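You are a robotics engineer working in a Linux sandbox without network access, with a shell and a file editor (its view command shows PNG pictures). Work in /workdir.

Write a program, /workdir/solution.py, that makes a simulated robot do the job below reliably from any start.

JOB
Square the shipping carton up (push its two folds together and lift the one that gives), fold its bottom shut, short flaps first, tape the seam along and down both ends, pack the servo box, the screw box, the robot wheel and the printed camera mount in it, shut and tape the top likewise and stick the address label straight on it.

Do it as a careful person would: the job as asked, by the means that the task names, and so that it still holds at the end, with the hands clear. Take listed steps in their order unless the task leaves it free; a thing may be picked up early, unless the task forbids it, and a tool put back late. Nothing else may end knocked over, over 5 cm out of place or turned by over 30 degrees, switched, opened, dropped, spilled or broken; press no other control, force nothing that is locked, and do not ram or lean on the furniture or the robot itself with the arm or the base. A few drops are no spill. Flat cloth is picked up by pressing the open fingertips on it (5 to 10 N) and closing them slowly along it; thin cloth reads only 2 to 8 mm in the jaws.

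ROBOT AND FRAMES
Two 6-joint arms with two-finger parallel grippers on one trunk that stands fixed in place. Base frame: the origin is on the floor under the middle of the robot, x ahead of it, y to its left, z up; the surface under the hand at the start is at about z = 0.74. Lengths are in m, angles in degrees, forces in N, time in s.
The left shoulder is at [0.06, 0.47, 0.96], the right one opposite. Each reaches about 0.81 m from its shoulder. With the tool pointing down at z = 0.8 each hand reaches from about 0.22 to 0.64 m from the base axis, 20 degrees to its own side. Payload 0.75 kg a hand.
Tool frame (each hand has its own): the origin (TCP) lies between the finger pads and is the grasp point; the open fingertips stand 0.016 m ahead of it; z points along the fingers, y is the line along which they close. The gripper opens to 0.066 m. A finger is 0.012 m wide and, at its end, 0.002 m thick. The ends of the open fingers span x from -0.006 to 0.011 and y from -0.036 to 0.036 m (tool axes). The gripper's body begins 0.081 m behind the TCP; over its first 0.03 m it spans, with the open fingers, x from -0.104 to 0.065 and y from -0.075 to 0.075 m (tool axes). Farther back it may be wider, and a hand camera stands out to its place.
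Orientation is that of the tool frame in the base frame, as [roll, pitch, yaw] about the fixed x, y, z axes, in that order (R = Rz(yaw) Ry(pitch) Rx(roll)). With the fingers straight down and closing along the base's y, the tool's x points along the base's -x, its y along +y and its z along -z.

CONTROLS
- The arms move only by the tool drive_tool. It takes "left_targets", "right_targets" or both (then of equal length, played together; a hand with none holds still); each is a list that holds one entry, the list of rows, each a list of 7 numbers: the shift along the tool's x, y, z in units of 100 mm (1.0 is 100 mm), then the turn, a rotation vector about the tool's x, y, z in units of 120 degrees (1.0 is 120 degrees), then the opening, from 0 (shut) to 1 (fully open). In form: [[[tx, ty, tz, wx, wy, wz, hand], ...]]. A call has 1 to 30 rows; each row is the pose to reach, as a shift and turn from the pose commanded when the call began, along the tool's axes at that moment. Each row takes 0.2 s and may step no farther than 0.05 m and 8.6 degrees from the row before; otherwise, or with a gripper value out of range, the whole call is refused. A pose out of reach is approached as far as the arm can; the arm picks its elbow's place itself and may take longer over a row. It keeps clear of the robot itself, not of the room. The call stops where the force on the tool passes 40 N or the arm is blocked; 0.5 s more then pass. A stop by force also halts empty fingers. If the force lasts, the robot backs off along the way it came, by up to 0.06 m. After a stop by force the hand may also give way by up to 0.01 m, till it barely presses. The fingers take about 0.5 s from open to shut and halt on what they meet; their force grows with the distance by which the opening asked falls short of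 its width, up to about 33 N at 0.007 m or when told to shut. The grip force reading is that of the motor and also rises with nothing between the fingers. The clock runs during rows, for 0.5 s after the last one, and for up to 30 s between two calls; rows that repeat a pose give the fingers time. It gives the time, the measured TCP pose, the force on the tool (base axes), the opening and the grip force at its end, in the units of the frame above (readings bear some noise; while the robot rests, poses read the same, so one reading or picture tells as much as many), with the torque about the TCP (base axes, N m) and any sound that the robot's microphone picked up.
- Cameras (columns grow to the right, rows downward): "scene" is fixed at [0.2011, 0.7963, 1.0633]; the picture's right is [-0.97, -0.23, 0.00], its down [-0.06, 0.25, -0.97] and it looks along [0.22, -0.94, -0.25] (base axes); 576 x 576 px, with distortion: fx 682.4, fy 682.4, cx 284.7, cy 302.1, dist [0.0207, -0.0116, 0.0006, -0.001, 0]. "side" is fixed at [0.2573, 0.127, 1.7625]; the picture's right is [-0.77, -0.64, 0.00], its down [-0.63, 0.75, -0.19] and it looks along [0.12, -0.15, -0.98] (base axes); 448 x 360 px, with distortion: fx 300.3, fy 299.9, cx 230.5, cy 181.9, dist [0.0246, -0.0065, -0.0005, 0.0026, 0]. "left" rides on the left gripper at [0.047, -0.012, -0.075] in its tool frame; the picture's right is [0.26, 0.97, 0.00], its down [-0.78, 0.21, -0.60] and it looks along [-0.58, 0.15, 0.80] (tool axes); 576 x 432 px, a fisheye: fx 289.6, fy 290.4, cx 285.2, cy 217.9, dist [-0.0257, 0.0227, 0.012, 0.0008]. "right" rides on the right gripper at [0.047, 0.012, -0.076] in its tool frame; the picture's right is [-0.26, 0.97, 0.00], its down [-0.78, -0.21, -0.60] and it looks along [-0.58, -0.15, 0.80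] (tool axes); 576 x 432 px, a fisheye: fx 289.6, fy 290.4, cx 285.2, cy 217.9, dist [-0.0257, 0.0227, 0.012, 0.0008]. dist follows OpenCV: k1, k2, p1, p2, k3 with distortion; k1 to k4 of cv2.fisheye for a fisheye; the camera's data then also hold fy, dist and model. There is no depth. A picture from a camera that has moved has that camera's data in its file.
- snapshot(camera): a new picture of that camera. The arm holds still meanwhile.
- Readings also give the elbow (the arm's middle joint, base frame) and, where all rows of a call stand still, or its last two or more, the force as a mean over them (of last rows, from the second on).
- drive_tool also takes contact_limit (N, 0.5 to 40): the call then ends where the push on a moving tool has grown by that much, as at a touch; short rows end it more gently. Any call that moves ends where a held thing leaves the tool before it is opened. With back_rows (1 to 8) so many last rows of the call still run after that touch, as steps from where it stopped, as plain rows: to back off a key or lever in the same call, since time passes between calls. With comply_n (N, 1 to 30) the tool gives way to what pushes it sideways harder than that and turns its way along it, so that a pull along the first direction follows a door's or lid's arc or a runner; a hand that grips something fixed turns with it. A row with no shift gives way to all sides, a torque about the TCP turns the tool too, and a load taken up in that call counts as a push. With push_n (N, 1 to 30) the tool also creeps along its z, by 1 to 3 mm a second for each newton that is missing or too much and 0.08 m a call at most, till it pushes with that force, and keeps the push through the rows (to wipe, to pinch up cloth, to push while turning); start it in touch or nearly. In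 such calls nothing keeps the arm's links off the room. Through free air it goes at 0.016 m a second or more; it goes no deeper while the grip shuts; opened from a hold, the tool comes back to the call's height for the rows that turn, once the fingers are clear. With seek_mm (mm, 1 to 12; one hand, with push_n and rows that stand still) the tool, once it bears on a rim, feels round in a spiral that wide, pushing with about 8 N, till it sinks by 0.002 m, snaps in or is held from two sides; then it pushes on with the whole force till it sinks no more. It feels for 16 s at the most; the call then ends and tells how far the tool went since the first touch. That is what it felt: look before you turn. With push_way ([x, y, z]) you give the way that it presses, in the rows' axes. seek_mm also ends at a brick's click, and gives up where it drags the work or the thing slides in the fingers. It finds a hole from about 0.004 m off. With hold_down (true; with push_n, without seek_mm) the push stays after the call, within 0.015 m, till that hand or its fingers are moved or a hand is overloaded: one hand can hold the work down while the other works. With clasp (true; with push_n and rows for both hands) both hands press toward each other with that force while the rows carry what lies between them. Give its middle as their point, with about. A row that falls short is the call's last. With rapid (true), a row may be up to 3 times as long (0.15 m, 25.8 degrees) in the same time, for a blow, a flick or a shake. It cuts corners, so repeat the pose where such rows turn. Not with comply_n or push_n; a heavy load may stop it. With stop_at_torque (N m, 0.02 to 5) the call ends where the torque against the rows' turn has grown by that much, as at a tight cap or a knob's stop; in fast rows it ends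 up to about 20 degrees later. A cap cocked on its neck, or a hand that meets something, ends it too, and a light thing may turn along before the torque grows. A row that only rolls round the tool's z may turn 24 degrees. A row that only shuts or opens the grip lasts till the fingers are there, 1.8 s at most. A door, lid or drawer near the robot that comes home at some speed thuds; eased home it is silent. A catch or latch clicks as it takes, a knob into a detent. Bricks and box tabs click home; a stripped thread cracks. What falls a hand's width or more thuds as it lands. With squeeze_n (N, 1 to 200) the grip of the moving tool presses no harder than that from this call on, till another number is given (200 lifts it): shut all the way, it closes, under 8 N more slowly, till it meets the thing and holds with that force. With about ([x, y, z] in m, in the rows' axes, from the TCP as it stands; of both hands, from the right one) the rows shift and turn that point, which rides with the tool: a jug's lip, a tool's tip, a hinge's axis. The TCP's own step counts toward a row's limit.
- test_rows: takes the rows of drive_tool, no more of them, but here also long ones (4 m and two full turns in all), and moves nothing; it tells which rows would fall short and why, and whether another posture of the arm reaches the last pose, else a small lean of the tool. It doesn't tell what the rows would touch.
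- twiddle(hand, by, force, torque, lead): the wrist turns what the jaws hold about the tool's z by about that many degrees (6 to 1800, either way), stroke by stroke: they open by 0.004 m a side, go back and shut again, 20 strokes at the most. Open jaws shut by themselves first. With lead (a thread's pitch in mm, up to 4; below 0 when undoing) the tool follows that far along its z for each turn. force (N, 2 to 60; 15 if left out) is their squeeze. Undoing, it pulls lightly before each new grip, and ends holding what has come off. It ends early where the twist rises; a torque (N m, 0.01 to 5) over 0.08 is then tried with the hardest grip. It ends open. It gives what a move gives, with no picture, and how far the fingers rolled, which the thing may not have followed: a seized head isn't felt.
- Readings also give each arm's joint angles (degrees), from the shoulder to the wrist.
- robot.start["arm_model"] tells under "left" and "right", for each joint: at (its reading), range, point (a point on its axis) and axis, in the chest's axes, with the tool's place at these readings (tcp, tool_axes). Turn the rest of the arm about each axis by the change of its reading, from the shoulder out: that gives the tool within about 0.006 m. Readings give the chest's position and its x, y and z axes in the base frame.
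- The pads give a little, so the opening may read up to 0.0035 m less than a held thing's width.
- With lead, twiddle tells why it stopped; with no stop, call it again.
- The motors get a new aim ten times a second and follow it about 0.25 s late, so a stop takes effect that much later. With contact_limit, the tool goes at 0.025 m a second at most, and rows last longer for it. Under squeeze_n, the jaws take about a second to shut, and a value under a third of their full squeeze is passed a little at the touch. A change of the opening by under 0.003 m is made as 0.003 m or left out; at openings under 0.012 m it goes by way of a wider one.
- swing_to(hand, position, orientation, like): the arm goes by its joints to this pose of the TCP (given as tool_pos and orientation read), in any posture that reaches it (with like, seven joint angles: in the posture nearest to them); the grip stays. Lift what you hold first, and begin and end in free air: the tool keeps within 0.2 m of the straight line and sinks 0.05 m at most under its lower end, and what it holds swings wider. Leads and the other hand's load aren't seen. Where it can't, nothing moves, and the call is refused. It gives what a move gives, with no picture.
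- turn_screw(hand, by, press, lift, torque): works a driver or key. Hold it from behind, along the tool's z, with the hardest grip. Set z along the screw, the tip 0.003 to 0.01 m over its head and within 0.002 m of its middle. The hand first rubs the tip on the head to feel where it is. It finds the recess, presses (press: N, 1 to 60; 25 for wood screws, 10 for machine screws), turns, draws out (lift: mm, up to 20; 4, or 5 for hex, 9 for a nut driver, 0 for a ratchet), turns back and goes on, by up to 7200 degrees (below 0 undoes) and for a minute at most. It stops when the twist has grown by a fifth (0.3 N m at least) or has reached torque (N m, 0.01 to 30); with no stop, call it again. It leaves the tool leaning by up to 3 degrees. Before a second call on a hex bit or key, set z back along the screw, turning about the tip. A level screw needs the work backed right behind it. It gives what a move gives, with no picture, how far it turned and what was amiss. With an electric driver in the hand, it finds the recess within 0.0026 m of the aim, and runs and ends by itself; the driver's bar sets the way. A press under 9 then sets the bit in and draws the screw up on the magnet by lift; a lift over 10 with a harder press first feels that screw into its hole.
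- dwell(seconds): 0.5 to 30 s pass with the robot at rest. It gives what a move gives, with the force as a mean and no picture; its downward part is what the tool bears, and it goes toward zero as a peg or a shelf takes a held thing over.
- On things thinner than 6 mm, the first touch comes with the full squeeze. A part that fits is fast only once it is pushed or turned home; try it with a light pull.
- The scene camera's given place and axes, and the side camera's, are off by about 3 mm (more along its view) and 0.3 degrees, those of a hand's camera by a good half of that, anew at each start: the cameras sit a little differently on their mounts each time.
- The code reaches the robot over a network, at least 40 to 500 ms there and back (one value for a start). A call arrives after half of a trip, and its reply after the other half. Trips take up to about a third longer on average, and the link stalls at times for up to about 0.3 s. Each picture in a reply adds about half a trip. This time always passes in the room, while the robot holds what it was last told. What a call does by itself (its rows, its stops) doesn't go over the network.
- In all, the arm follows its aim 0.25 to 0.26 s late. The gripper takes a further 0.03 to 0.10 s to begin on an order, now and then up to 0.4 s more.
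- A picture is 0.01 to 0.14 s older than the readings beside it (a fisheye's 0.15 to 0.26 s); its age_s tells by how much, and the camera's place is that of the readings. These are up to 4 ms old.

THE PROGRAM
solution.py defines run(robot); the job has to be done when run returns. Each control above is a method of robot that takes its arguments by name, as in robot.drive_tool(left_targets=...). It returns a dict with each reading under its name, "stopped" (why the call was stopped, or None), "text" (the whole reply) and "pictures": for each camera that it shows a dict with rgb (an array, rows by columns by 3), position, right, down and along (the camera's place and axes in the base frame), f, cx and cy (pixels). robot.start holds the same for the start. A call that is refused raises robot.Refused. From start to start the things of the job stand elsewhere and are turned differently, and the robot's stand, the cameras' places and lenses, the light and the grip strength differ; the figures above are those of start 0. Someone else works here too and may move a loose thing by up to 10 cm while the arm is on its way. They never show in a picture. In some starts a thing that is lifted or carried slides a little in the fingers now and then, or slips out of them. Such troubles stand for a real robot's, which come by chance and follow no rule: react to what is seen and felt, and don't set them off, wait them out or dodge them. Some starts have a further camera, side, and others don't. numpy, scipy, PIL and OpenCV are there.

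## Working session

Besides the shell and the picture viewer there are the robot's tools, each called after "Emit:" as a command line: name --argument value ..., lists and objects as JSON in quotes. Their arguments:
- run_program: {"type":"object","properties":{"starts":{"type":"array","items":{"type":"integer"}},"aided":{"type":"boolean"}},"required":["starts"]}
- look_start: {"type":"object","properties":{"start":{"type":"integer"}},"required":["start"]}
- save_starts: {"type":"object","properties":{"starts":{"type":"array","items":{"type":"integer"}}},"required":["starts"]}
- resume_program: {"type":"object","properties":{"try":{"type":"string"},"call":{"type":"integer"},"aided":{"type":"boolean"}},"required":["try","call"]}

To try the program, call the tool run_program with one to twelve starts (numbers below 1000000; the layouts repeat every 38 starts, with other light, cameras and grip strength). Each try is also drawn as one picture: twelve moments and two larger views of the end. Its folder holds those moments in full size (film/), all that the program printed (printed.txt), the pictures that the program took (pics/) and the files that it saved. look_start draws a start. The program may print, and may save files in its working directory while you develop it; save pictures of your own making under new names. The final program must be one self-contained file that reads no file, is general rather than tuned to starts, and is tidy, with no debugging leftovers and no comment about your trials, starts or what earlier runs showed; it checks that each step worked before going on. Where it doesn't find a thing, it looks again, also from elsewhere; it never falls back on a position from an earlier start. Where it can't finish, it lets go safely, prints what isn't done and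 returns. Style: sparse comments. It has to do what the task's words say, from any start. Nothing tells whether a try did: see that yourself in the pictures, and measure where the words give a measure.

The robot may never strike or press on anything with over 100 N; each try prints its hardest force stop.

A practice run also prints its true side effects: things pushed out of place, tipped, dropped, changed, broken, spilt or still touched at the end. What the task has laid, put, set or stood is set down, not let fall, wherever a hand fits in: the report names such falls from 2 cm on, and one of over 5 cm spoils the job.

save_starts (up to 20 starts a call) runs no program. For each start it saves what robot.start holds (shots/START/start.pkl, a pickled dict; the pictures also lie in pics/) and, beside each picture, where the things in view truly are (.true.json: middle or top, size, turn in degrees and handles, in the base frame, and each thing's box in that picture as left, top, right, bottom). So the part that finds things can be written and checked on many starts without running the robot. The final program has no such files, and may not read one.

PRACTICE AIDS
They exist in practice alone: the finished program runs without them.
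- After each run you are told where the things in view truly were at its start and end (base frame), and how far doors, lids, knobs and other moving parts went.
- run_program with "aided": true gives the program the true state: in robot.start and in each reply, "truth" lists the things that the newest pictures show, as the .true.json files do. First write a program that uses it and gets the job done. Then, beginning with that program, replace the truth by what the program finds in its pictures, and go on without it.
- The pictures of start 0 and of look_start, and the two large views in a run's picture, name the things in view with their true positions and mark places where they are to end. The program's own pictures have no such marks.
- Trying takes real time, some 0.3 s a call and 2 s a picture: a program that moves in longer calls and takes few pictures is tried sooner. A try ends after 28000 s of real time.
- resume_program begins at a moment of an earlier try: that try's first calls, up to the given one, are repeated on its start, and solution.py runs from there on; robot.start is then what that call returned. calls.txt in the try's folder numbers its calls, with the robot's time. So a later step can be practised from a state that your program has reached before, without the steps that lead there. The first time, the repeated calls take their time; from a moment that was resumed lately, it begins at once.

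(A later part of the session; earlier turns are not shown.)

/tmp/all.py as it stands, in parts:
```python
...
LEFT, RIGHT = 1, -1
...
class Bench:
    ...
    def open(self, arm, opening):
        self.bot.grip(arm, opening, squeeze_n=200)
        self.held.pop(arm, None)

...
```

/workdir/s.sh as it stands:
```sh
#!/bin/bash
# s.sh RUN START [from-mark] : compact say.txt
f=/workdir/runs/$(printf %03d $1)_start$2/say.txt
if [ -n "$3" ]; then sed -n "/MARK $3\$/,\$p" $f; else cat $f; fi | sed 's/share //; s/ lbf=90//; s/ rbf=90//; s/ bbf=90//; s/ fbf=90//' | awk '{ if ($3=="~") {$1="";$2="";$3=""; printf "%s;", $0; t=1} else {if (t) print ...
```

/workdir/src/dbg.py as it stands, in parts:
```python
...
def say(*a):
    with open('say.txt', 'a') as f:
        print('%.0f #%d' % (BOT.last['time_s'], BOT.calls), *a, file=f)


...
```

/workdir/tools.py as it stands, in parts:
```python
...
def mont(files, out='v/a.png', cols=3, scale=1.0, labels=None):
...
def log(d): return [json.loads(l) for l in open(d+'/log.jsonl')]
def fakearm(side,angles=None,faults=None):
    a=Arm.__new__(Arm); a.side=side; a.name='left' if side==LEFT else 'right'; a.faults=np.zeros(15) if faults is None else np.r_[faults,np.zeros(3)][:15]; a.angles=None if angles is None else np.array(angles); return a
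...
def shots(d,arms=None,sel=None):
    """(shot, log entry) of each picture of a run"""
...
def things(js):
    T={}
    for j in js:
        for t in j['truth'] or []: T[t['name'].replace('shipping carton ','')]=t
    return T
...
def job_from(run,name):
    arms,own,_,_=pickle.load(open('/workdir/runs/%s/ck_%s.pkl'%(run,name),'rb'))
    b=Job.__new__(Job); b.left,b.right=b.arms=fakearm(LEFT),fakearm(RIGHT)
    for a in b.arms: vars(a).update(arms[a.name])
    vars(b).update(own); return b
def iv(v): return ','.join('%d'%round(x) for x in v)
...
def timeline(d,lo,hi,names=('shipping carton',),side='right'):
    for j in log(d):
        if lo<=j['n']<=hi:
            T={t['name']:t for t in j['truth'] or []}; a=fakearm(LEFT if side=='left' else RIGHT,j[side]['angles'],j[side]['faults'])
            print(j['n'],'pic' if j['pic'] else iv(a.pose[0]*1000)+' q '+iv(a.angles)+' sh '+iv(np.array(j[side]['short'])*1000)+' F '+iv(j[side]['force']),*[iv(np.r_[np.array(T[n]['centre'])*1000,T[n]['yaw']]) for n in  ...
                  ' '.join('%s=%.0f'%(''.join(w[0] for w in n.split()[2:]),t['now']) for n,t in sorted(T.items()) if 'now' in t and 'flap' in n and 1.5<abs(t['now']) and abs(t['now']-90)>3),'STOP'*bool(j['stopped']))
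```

```bash
cd /workdir; python3 -c "
from tools import *
timeline('runs/071_start46',50,57,('servo box',))
print()
for s in (41,45,38,56):
  for l in open('runs/071_start%d/say.txt'%s):
    if 'STOP' in l: print(s,l[:12],l.split('stopped in')[1][:75].strip())
"; W=200 ./s.sh 71 41 folded | head -22
```

```text
50 327,-119,801 q 54,26,108,-5,33,14 sh 2,-2,0 F 1,0,-8 328,-116,794,-140  
51 318,41,779 q 64,49,68,0,50,-1 sh 7,-1,2 F 0,0,2 319,42,772,-119  
52 324,41,779 q 63,50,67,0,50,-1 sh 1,-1,2 F -7,-13,0 325,43,772,-119  
53 324,41,779 q 63,49,67,0,50,-1 sh 1,-1,2 F 5,16,-8 325,43,772,-120  
54 329,39,763 q 63,51,67,0,48,-1 sh -4,1,-2 F 0,-1,2 331,41,756,-120  
55 332,37,761 q 62,51,67,0,48,-1 sh -7,3,0 F -1,-1,2 334,38,754,-121  
56 326,24,778 q 62,50,65,1,57,-1 sh -1,16,63 F 4,5,0 334,38,754,-121  STOP
57 320,14,784 q 62,49,65,1,61,-1 sh -20,-374,266 F 3,3,-1 334,38,754,-121  STOP

41 482 #336 STO row 8 (right hand): the held thing left the tool; the commanded pose is no
41 487 #337 STO row 19 (right hand): the force on the tool passed its limit at 83 N (the r
41 488 #338 STO row 1 (right hand): the force on the tool passed its limit at 40 N (the re
41 489 #339 STO row 3 (right hand): the force on the tool passed its limit at 52 N (the re
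45 759 #458 STO row 1 (right hand): the force on the tool passed its limit at 51 N (the re
38 181 #116 STO row 8 (right hand): the held thing left the tool; the commanded pose is no
38 182 #117 STO row 1 (right hand): the held thing left the tool; the commanded pose is no
38 219 #136 STO row 8 (right hand): the held thing left the tool; the commanded pose is no
38 257 #155 STO row 8 (right hand): the held thing left the tool; the commanded pose is no
56 248 #131 STO row 4 (right hand): the held thing left the tool; the commanded pose is no
56 250 #132 STO row 5 (right hand): the held thing left the tool; the commanded pose is no
56 252 #133 STO row 1 (right hand): the held thing left the tool; the commanded pose is no
56 268 #141 STO row 8 (right hand): the held thing left the tool; the commanded pose is no
56 269 #142 STO row 1 (right hand): the held thing left the tool; the commanded pose is no
56 642 #394 STO row 1 (right hand): the force on the tool passed its limit at 41 N (the re
269 #162 MARK folded
287 #174 fit 350,-138,-95,93,51,82,52,89 0.84 (278,-138,866 -95) bbf=52 fbf=52 lbf=92 lw=92 rbf=92
292 #177 hold_shut (278,-138,866 -95) bbf=86 fbf=86 lbf=92 lw=92 rbf=92
309 #189 take_gun (277,-138,866 -95) bbf=89 fbf=89 lbf=92 lw=92 rbf=92
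 rip -30,-1,11 phi 35/-1; rip -17,0,11 phi 35/-1; rip 2,2,11 phi 36/-1; rip 22,0,10 phi 36/-1; rip 43,2,11 phi 35/-0; rip 60,3,11 phi 30/-0; rip 76,1,11 phi 22/-0; rip 88,1,11 phi 13/-0; rip 118,-3,-3
347 #232 tape (276,-138,866 -95) lbf=92 lw=92 rbf=92
357 #238 lay_gun (276,-138,866 -95) lbf=92 lw=92 rbf=92
360 #241 fit 349,-138,-95,92,87,103,91,89 0.77 (276,-138,866 -95) lbf=92 lw=92 rbf=92
365 #244 least_tape 0.00
365 #244 least_tape 0.41
382 #256 fit 351,-139,-156,92,89,93,91,96 0.80 (320,-72,866 -155) lbf=92 lw=92 rbf=92
401 #268 fit 350,-135,-218,94,88,87,93,89 0.81 (398,-74,866 143) lbf=92 lw=92 rbf=92
422 #280 fit 351,-137,-275,92,87,86,88,102 0.80 (432,-142,866 86) lbf=92 lw=92 rbf=92
429 #284 hold_shut (434,-144,866 86) lbf=92 rbf=92
445 #295 take_gun (434,-144,866 86) ftf=2 lbf=92 rbf=92
 rip -20,-4,10 phi 35/-1; rip -8,-5,12 phi 35/-1; rip 12,0,12 phi 36/-0; rip 32,-3,11 phi 36/-0; rip 50,-2,11 phi 35/-1; rip 70,-3,10 phi 30/-0; rip 85,-3,10 phi 22/-0; rip 95,1,9 phi 13/0; rip 124,-6
479 #334 tape (435,-145,866 86) lbf=92 lw=92 rbf=92
482 #336 STOP stopped in row 8 (right hand): the held thing left the tool; the commanded pose is now the
487 #337 STOP stopped in row 19 (right hand): the force on the tool passed its limit at 83 N (the readin
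488 #338 STOP stopped in row 1 (right hand): the force on the tool passed its limit at 40 N (the reading
489 #339 STOP stopped in row 3 (right hand): the force on the tool passed its limit at 52 N (the reading
491 #341 lay_gun (435,-145,866 86) lbf=92 lw=92 rbf=92
```

```bash
cd /workdir; python3 - <<'E'
from tools import *
for j in log('runs/071_start41'):
    if 333<=j['n']<=343:
        T=things([j]); g=T.get('red tape gun'); a=fakearm(RIGHT,j['right']['angles'],j['right']['faults']); p,R=a.pose
        print(j['n'],round(j['t'],1),iv(p*1000),'z',iv(R[:,2]*100),'q',iv(a.angles),'aim',iv(j['right']['aim']),'g%.0f'%(j['right']['gap']*1000),g and (iv(np.array(g['centre'])*1000),round(g['yaw']),g['foot_top_z']),j['heard'],(j['stopped'] or '')[:300])
j=job_from('071_start41','folded'); print(j.gun)
for j in log('runs/071_start46'):
    if j['n'] in (56,57): print(j['stopped'][:400])
E
grep -n "" runs/071_start46/calls.txt | sed -n 54,59p | cut -c1-200
```

```text
333 476.7 331,-408,1105 z -3,65,-76 q -14,-14,106,38,98,-10 aim -14,-15,106,40,99,-8 g23 ('345,-342,1040', 90, [0.877, 1.203])  
334 479.2 331,-409,1106 z -3,65,-76 q -14,-14,105,38,98,-10 aim -14,-15,106,40,99,-8 g23 ('344,-343,1040', 90, [0.877, 1.203])  
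335 479.2 331,-409,1106 z -3,65,-76 q -14,-14,105,38,98,-10 aim -14,-15,106,40,99,-8 g23 ('344,-343,1040', 90, [0.877, 1.203])  
336 482.4 466,-450,1027 z 26,-2,-96 q 4,-1,98,-3,66,6 aim 3,-1,99,-2,67,9 g0 ('388,-476,789', -31, [0.676, 0.903])  stopped in row 8 (right hand): the held thing left the tool; the commanded pose is now the measured one
337 487.0 381,-444,811 z 30,-1,-96 q 7,7,139,-10,16,15 aim 6,15,141,-16,10,26 g0 ('392,-476,789', -32, [0.676, 0.903])  stopped in row 19 (right hand): the force on the tool passed its limit at 83 N (the readings are from after the stop); the commanded pose is now the measured one
338 488.0 383,-444,810 z 31,-1,-95 q 7,7,139,-10,15,15 aim 6,15,141,-16,10,26 g0 ('394,-477,789', -32, [0.676, 0.903])  stopped in row 1 (right hand): the force on the tool passed its limit at 40 N (the readings are from after the stop); the commanded pose is now the measured one
339 489.2 393,-443,809 z 35,-1,-94 q 7,8,139,-13,11,18 aim 6,15,141,-16,10,26 g0 ('402,-477,790', -32, [0.676, 0.903])  stopped in row 3 (right hand): the force on the tool passed its limit at 52 N (the readings are from after the stop); the commanded pose is now the measured one
340 490.2 393,-439,810 z 35,0,-94 q 7,8,139,-13,12,19 aim 6,8,139,-11,13,21 g50 ('400,-499,789', -33, [0.676, 0.903])  
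341 491.4 370,-445,850 z 26,-2,-97 q 7,-1,138,-7,27,13 aim 6,-1,138,-6,29,16 g50 ('374,-506,815', -33, [0.709, 0.921])  
342 494.7 265,-235,1152 z 22,24,-95 q 50,-19,94,-2,85,-2 aim 49,-19,94,0,87,0 g66 None  
343 494.7 265,-235,1152 z 22,24,-95 q 50,-19,94,-2,85,-2 aim 49,-19,94,0,87,0 g66 None  
[ 0.4557 -0.4369 -4.108 ]
stopped in row 4 (right hand): the force on the tool passed its limit at 40 N (the readings are from after the stop) (hand on the other arm); the commanded pose is now the measured one
stopped in row 4 (right hand): the force on the tool passed its limit at 40 N (the readings are from after the stop); the commanded pose is now the measured one
54:54 81.9 s drive_tool
55:55 83.2 s drive_tool
56:56 85.0 s drive_tool
57:57 86.4 s drive_tool
58:58 90.7 s drive_tool
59:59 90.9 s snapshot
```

```bash
cd /workdir; python3 - <<'E'
from tools import *
import glob
d='runs/071_start41'; print(sorted(os.listdir(d+'/film')))
last=None
for j in log(d):
    g=things([j]).get('red tape gun')
    if g and j['n']>340: last=j['n'],g
print(last)
L=[j for j in log(d) if j['pic']]; k=[i for i,j in enumerate(L) if j['n']>341 and j['pic']==['right']][:2]
mont([s.rgb[...,::-1] for s,j in shots(d,sel=k)],'v/a.png',2,0.9)
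E
```

```text
['00_0s.png', '01_24s.png', '02_69s.png', '03_95s.png', '04_136s.png', '05_174s.png', '06_245s.png', '07_308s.png', '08_390s.png', '09_468s.png', '10_592s.png', '11_634s.png']
(341, {'name': 'red tape gun', 'centre': [0.374, -0.506, 0.815], 'size': [0.307, 0.125, 0.058], 'yaw': -33.0, 'tilt': 93, 'foot_top_z': [0.709, 0.921], 'handles': [[0.295, -0.453, 0.804]]})
```

View /workdir/runs/071_start41/film.png

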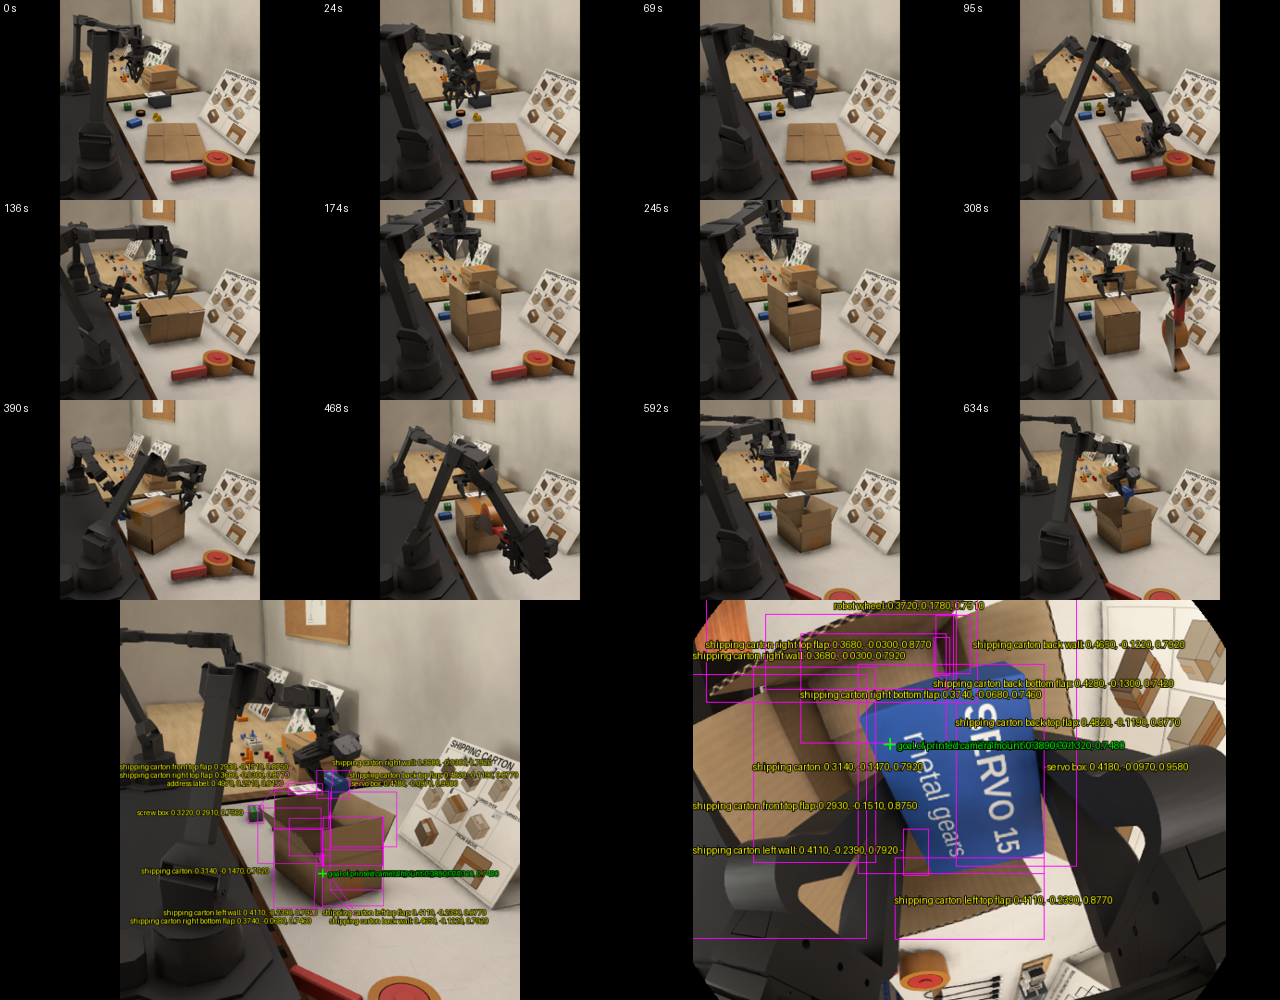

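```bash
cd /workdir && wc -l src/*.py
```

```text
   235 src/bot.py
   106 src/cam.py
    93 src/dbg.py
   122 src/job1.py
   228 src/job2.py
    97 src/job3.py
   113 src/job4.py
   144 src/job5.py
   138 src/job6.py
   112 src/job7.py
   167 src/kin.py
    22 src/main.py
   111 src/main_dev.py
    79 src/plan.py
    36 src/room.py
   105 src/scene.py
   193 src/see.py
    73 src/shapes.py
  2174 total
```

```bash
cd /workdir && cat src/bot.py src/main.py exp/stand_in.py exp/r1.py
```

```text
# -------------------------------------------------------------------- arms

YIELD = vec(0.65, 0.121, 0.095, 0.35, 0.3, 1.0)
DRAG, DRAG_PER_TORQUE = vec(0.13, 0.17, 0.46, 0.17, 0.2, 0.25), vec(0, 0.07, 0, 0.3, 0, 0)
FAULTS = np.r_[1.2, 0.3, 0.3, 3.0, 2.0, 3.0, [0.002] * 3, [0.003] * 3, [0.005] * 3]
OPEN, TIP = 0.066, 0.016
FREE = np.zeros(3)


def between(a, b, t):
    return (a[0] + (b[0] - a[0]) * t, a[1] @ spun(rotvec(a[1].T @ b[1]) * t), *(u + (v - u) * t for u, v in zip(a[2:], b[2:])))


class Arm:
    """One arm in true coordinates: it allows for its joints' offsets, sag and friction."""

    def __init__(self, side, reply):
        self.side, self.name = side, 'left' if side == LEFT else 'right'
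        self.faults, self.way = 0 * FAULTS, np.zeros(6)
        self.white = self.fingers = None
        self.nose, self.weight = FREE, 0
        self.read(reply)
        self.opening = self.gap
        self.rest()

    def read(self, reply):
        R = Rot.from_euler('xyz', reply[self.name + '_orientation'], degrees=True).as_matrix()
        self.reading = vec(*reply[self.name + '_tool_pos']), R
        rough = np.delete(vec(*reply[self.name + '_joint angles']), 2)
        fine = follow(self.side, rough, *self.reading)
        self.angles = fine if fine is not None and np.abs(fine - rough).max() < 0.3 else rough
        self.gap, self.force = reply[self.name + '_finger_gap'], vec(*reply[self.name + '_ft_force'])

    def rest(self):
        self.sent, self.goal, self.aim = self.reading, self.pose, self.q
        self.trim, self.push = np.zeros(6), FREE

    def recalibrate(self, faults):
        self.aim, self.faults = self.aim + (faults - self.faults)[:6], faults
        self.goal = self.posed(self.aim)

    def posed(self, q):
        p, R = forward(self.side, q)
        return p + self.faults[12:], R

    def solve(self, q, p, R):
        return follow(self.side, q, p - self.faults[12:], R)

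    @property
    def q(self):
        return self.angles + self.faults[:6]

    @property
    def pose(self):
        return self.posed(self.q)

    @property
    def short(self):
        return self.goal[0] - self.pose[0]

    def command(self, p, R, push):
        """What to send so that the tool comes to a pose and pushes there with a force."""
        q = self.solve(self.aim, p, R)
        if q is None or margin(q) < -2:
            raise Failed('the %s hand cannot reach %s' % (self.name, np.round(p, 2)))
        self.way = np.clip(self.way + (q - self.aim) / 0.15, -1, 1)
        self.trim = self.trim * math.exp(-norm(q - self.aim) / 150)
        self.aim, self.goal, self.push = q, (p, R), push
        load = torques(self.side, q, [(push, self.nose), (self.weight * Z, self.nose / 2)])
        q = q - self.faults[:6] + YIELD * load + self.way * (DRAG + DRAG_PER_TORQUE * np.abs(load)) + self.trim
        q[2] = max(q[2], 13)
        return forward(self.side, q)

    def correct(self, gain=1.0, most=6.0):
        error = self.aim - self.q
        error[np.abs(error) < 0.1] = 0
        self.way = np.where(error * self.way < 0, np.sign(error), self.way)
        self.trim = np.clip(self.trim + gain * error, -most, most)

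    def postures(self, poses):
        return postures(self.side, [(pose[0] - self.faults[12:], pose[1]) for pose in poses])

    def ease(self, poses):
        return max((least for _, least in self.postures(poses)), default=-np.inf)


class Robot:
    def __init__(self, robot):
        self.api = robot
        self.left, self.right = self.arms = Arm(LEFT, robot.start), Arm(RIGHT, robot.start)
        self.heard, self.stopped = '', None

    def take(self, reply):
        for arm in self.arms:
            arm.read(reply)
        self.heard += ' '.join(line for line in reply['text'].split('\n') if line.startswith('heard')) + ' '
        return reply

    def move(self, ways, step=0.04, spin=7.0, insist=0, **options):
        """Takes each arm through its waypoints (place, axes, opening, push); None keeps a value. False if stopped."""
        now = {arm: (*arm.goal, arm.opening, arm.push) for arm in ways}
        rows = []
        for k in range(max(map(len, ways.values()))):
            then = {}
            for arm, way in ways.items():
                point = (tuple(way[min(k, len(way) - 1)]) + (None,) * 4)[:4]
                then[arm] = tuple(old if new is None else new for old, new in zip(now[arm], point))
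            n = math.ceil(max(max(norm(then[arm][0] - now[arm][0]) / step, angle_between(then[arm][1], now[arm][1]) / spin,
                                  norm(then[arm][3] - now[arm][3]) / 4, 0.5) for arm in ways) - 1e-6)
            rows += [{arm: between(now[arm], then[arm], (i + 1) / n) for arm in ways} for i in range(n)]
            now = then
        self.heard = ''
        for _ in range(insist + 1):
            kept = {arm: dict(vars(arm)) for arm in ways}
            try:
                orders = [{arm: (*arm.command(p, R, push), gap) for arm, (p, R, gap, push) in row.items()} for row in rows]
            except Failed:
                for arm in ways:
                    vars(arm).update(kept[arm])
                raise
            rows = rows[self.play(orders, **options):]
            if not rows:
                return True
        return False

    def play(self, orders, **options):
        """Sends the orders in steps that the controls accept; gives how many of them were carried out."""
        last = {arm: (*arm.sent, arm.opening) for arm in self.arms}
        steps = []
        for k, order in enumerate(orders):
            order = {**last, **order}
            n = math.ceil(max(max(norm(order[arm][0] - last[arm][0]) / 0.0495, angle_between(order[arm][1], last[arm][1]) / 8.5, 1)
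                              for arm in last))
            steps += [(k, {arm: between(last[arm], order[arm], (i + 1) / n) for arm in last}) for i in range(n)]
            last = order
        size = math.ceil(len(steps) / math.ceil(len(steps) / 30))
        for i in range(0, len(steps), size):
            part, targets = steps[i:i + size], {}
            for arm in last:
                p0, R0 = arm.sent
                targets[arm.name + '_targets'] = [[
                    [*map(float, R0.T @ (p - p0) * 10), *map(float, np.degrees(rotvec(R0.T @ R)) / 120), float(np.clip(gap / OPEN, 0, 1))]
                    for p, R, gap in (row[arm] for _, row in part)]]
            reply = self.take(self.api.drive_tool(**targets, **options))
            self.stopped = reply['stopped']
            row = re.search(r'stopped in row (\d+)', reply['text'])
            k, reached = part[min(int(row[1]), len(part)) - 1 if row else -1]
            for arm in last:
                *arm.sent, arm.opening = reached[arm]
                if self.stopped:
                    arm.rest()
                elif arm.name + ' hand out of reach' in reply['text']:
                    arm.sent = arm.reading
            if self.stopped:
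                return k
        return len(orders)

    def settle(self, *arms, within=0.002, tries=2):
        for _ in range(tries):
            off = [arm for arm in arms if norm(arm.short) > within]
            if off:
                for arm in off:
                    arm.correct()
                self.move({arm: [()] for arm in off})

    def grip(self, arm, opening, **options):
        return self.move({arm: [(None, None, opening)] * 2}, **options)

    def wait(self, seconds):
        self.take(self.api.dwell(seconds=seconds))

    def swing(self, arm, q):
        kept = dict(vars(arm))
        arm.aim, arm.trim = q, np.zeros(6)
        p, R = arm.command(*arm.posed(q), FREE)
        try:
            reply = self.take(self.api.swing_to(hand=arm.name, position=p.tolist(), like=np.insert(q, 2, 0).tolist(),
                                                orientation=Rot.from_matrix(R).as_euler('xyz', degrees=True).tolist()))
        except self.api.Refused:
            vars(arm).update(kept)
            return False
        arm.sent = p, R
        if reply['stopped']:
            arm.rest()
        return not reply['stopped']

    def route(self, arm, path, height, opening):
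        """Waypoints to the start of a path in a posture that suits it; where only a swing gets there, the arm swings now."""
        p, R = path[0][:2]
        first, last = (highest(arm, *pose, height) for pose in (arm.goal, (p, R)))
        for q, least in sorted(arm.postures(path), key=lambda k: -min(k[1], 14) - k[1] / 100 - 4 * (k[0][4] * arm.aim[4] > 0)):
            if least < -5:
                break
            q0, q1, start, end = arm.solve(arm.aim, *first), arm.solve(q, *last), first[0], last[0]
            shares = np.linspace(0, 1, math.ceil(max(norm(end - start) / 0.04, np.abs(q1 - q0).max() / 7, 1)) + 1)[1:]
            bowed = [(*arm.posed(q0 + (q1 - q0) * t), opening) for t in shares]
            straight = [(start + (end - start) * t, pose[1], opening) for t, pose in zip(shares, bowed)]
            for way in (straight, bowed):
                if joins(arm, [first] + way, q1) and min(pose[0][2] for pose in way) > min(start[2], end[2]) - 0.02:
                    return [first] + way + [(p, R, opening)]
            self.move({arm: [first]})
            if self.swing(arm, q1):
                return [(p, R, opening)]
        raise Failed('the %s hand cannot reach %s' % (arm.name, np.round(p, 2)))

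    def travel(self, paths, height, opening=None):
        """Brings each arm to the start of its path by way of a safe height."""
        ways = {arm: self.route(arm, path, height, opening) for arm, path in paths.items()}
        longest = max(map(len, ways.values()))
        ways = {arm: way[:-1] + (way[-2:-1] or [()]) * (longest - len(way)) + way[-1:] for arm, way in ways.items()}
        return self.move(ways, step=0.045, spin=8)

    def look(self, arm):
        shot = Shot(self.api.snapshot(camera=arm.name)['pictures'][arm.name], arm.white, arm)
        shot.fingers = arm.fingers if arm.gap > 0.06 else None
        return shot


def highest(arm, p, R, height):
    """The pose over p, up to a height and leaning as little as may be, that the arm still reaches."""
    axis = np.cross(p - shoulder(arm.side), Z)
    poses = ((vec(p[0], p[1], z), turn(axis, lean) @ R) for z in np.arange(height, p[2], -0.02) for lean in range(0, 41, 8))
    least = min(arm.ease([(p, R)]) - 1, 4)
    return next((pose for pose in poses if arm.ease([(p, R), pose]) > least), (p, R))


def joins(arm, way, end):
    q = arm.aim
    for pose in way:
        q = arm.solve(q, *pose[:2])
        if q is None or margin(q) < 2 or abs(q[4]) < 8:
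            return False
    return np.abs(q - end).max() < 20


def run(robot):
    job = Job(robot)
    steps = [('finding the things', job.survey), ('squaring the carton up', job.square_up),
             ('standing it bottom up', lambda: job.stand(ON_FLAPS)), ('folding the bottom', job.fold), ('taping the bottom', job.seal),
             ('laying it over', job.tip_over), ('standing it upright', lambda: job.stand(ON_BOTTOM)), ('packing', job.pack),
             ('folding the top', job.fold), ('taping the top', job.seal), ('sticking the label on', job.stick_label)]
    troubles = []
    while steps and len(troubles) < 3:
        try:
            steps[0][1]()
            steps, troubles = steps[1:], []
        except (Failed, robot.Refused) as trouble:
            troubles.append(trouble)
        if troubles or not steps:
            try:
                job.let_go()
            except (Failed, robot.Refused) as trouble:
                print('The hands may not be clear:', trouble)
    if steps:
        print('Not done: %s (%s)' % (', '.join(name for name, _ in steps), troubles[0]))


def loud(on):
    BOT.loud = on


def todo(job, first, last):
    steps = [('survey', job.survey), ('square', job.square_up), ('stood', lambda: job.stand(ON_FLAPS)), ('folded', job.fold), ('sealed', job.seal),
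             ('tipped', job.tip_over), ('upright', lambda: job.stand(ON_BOTTOM)), ('packed', job.pack), ('folded2', job.fold), ('sealed2', job.seal), ('label', job.stick_label)]
    names = [n for n, _ in steps]
    return steps[names.index(first):names.index(last) + 1]


def resync(job, robot, run, name):
    restore(job, '/workdir/runs/%s/ck_%s.pkl' % (run, name))
    BOT.last.update({k: v for k, v in robot.start.items() if k != 'pictures'})
    for a in job.arms:
        a.read(robot.start); a.opening = a.gap; a.rest()
    for a in job.arms:
        job.bot.swing(a, a.q)


def run(robot):
    job = Job(robot)
    stages(job, todo(job, 'survey', 'label'))
```

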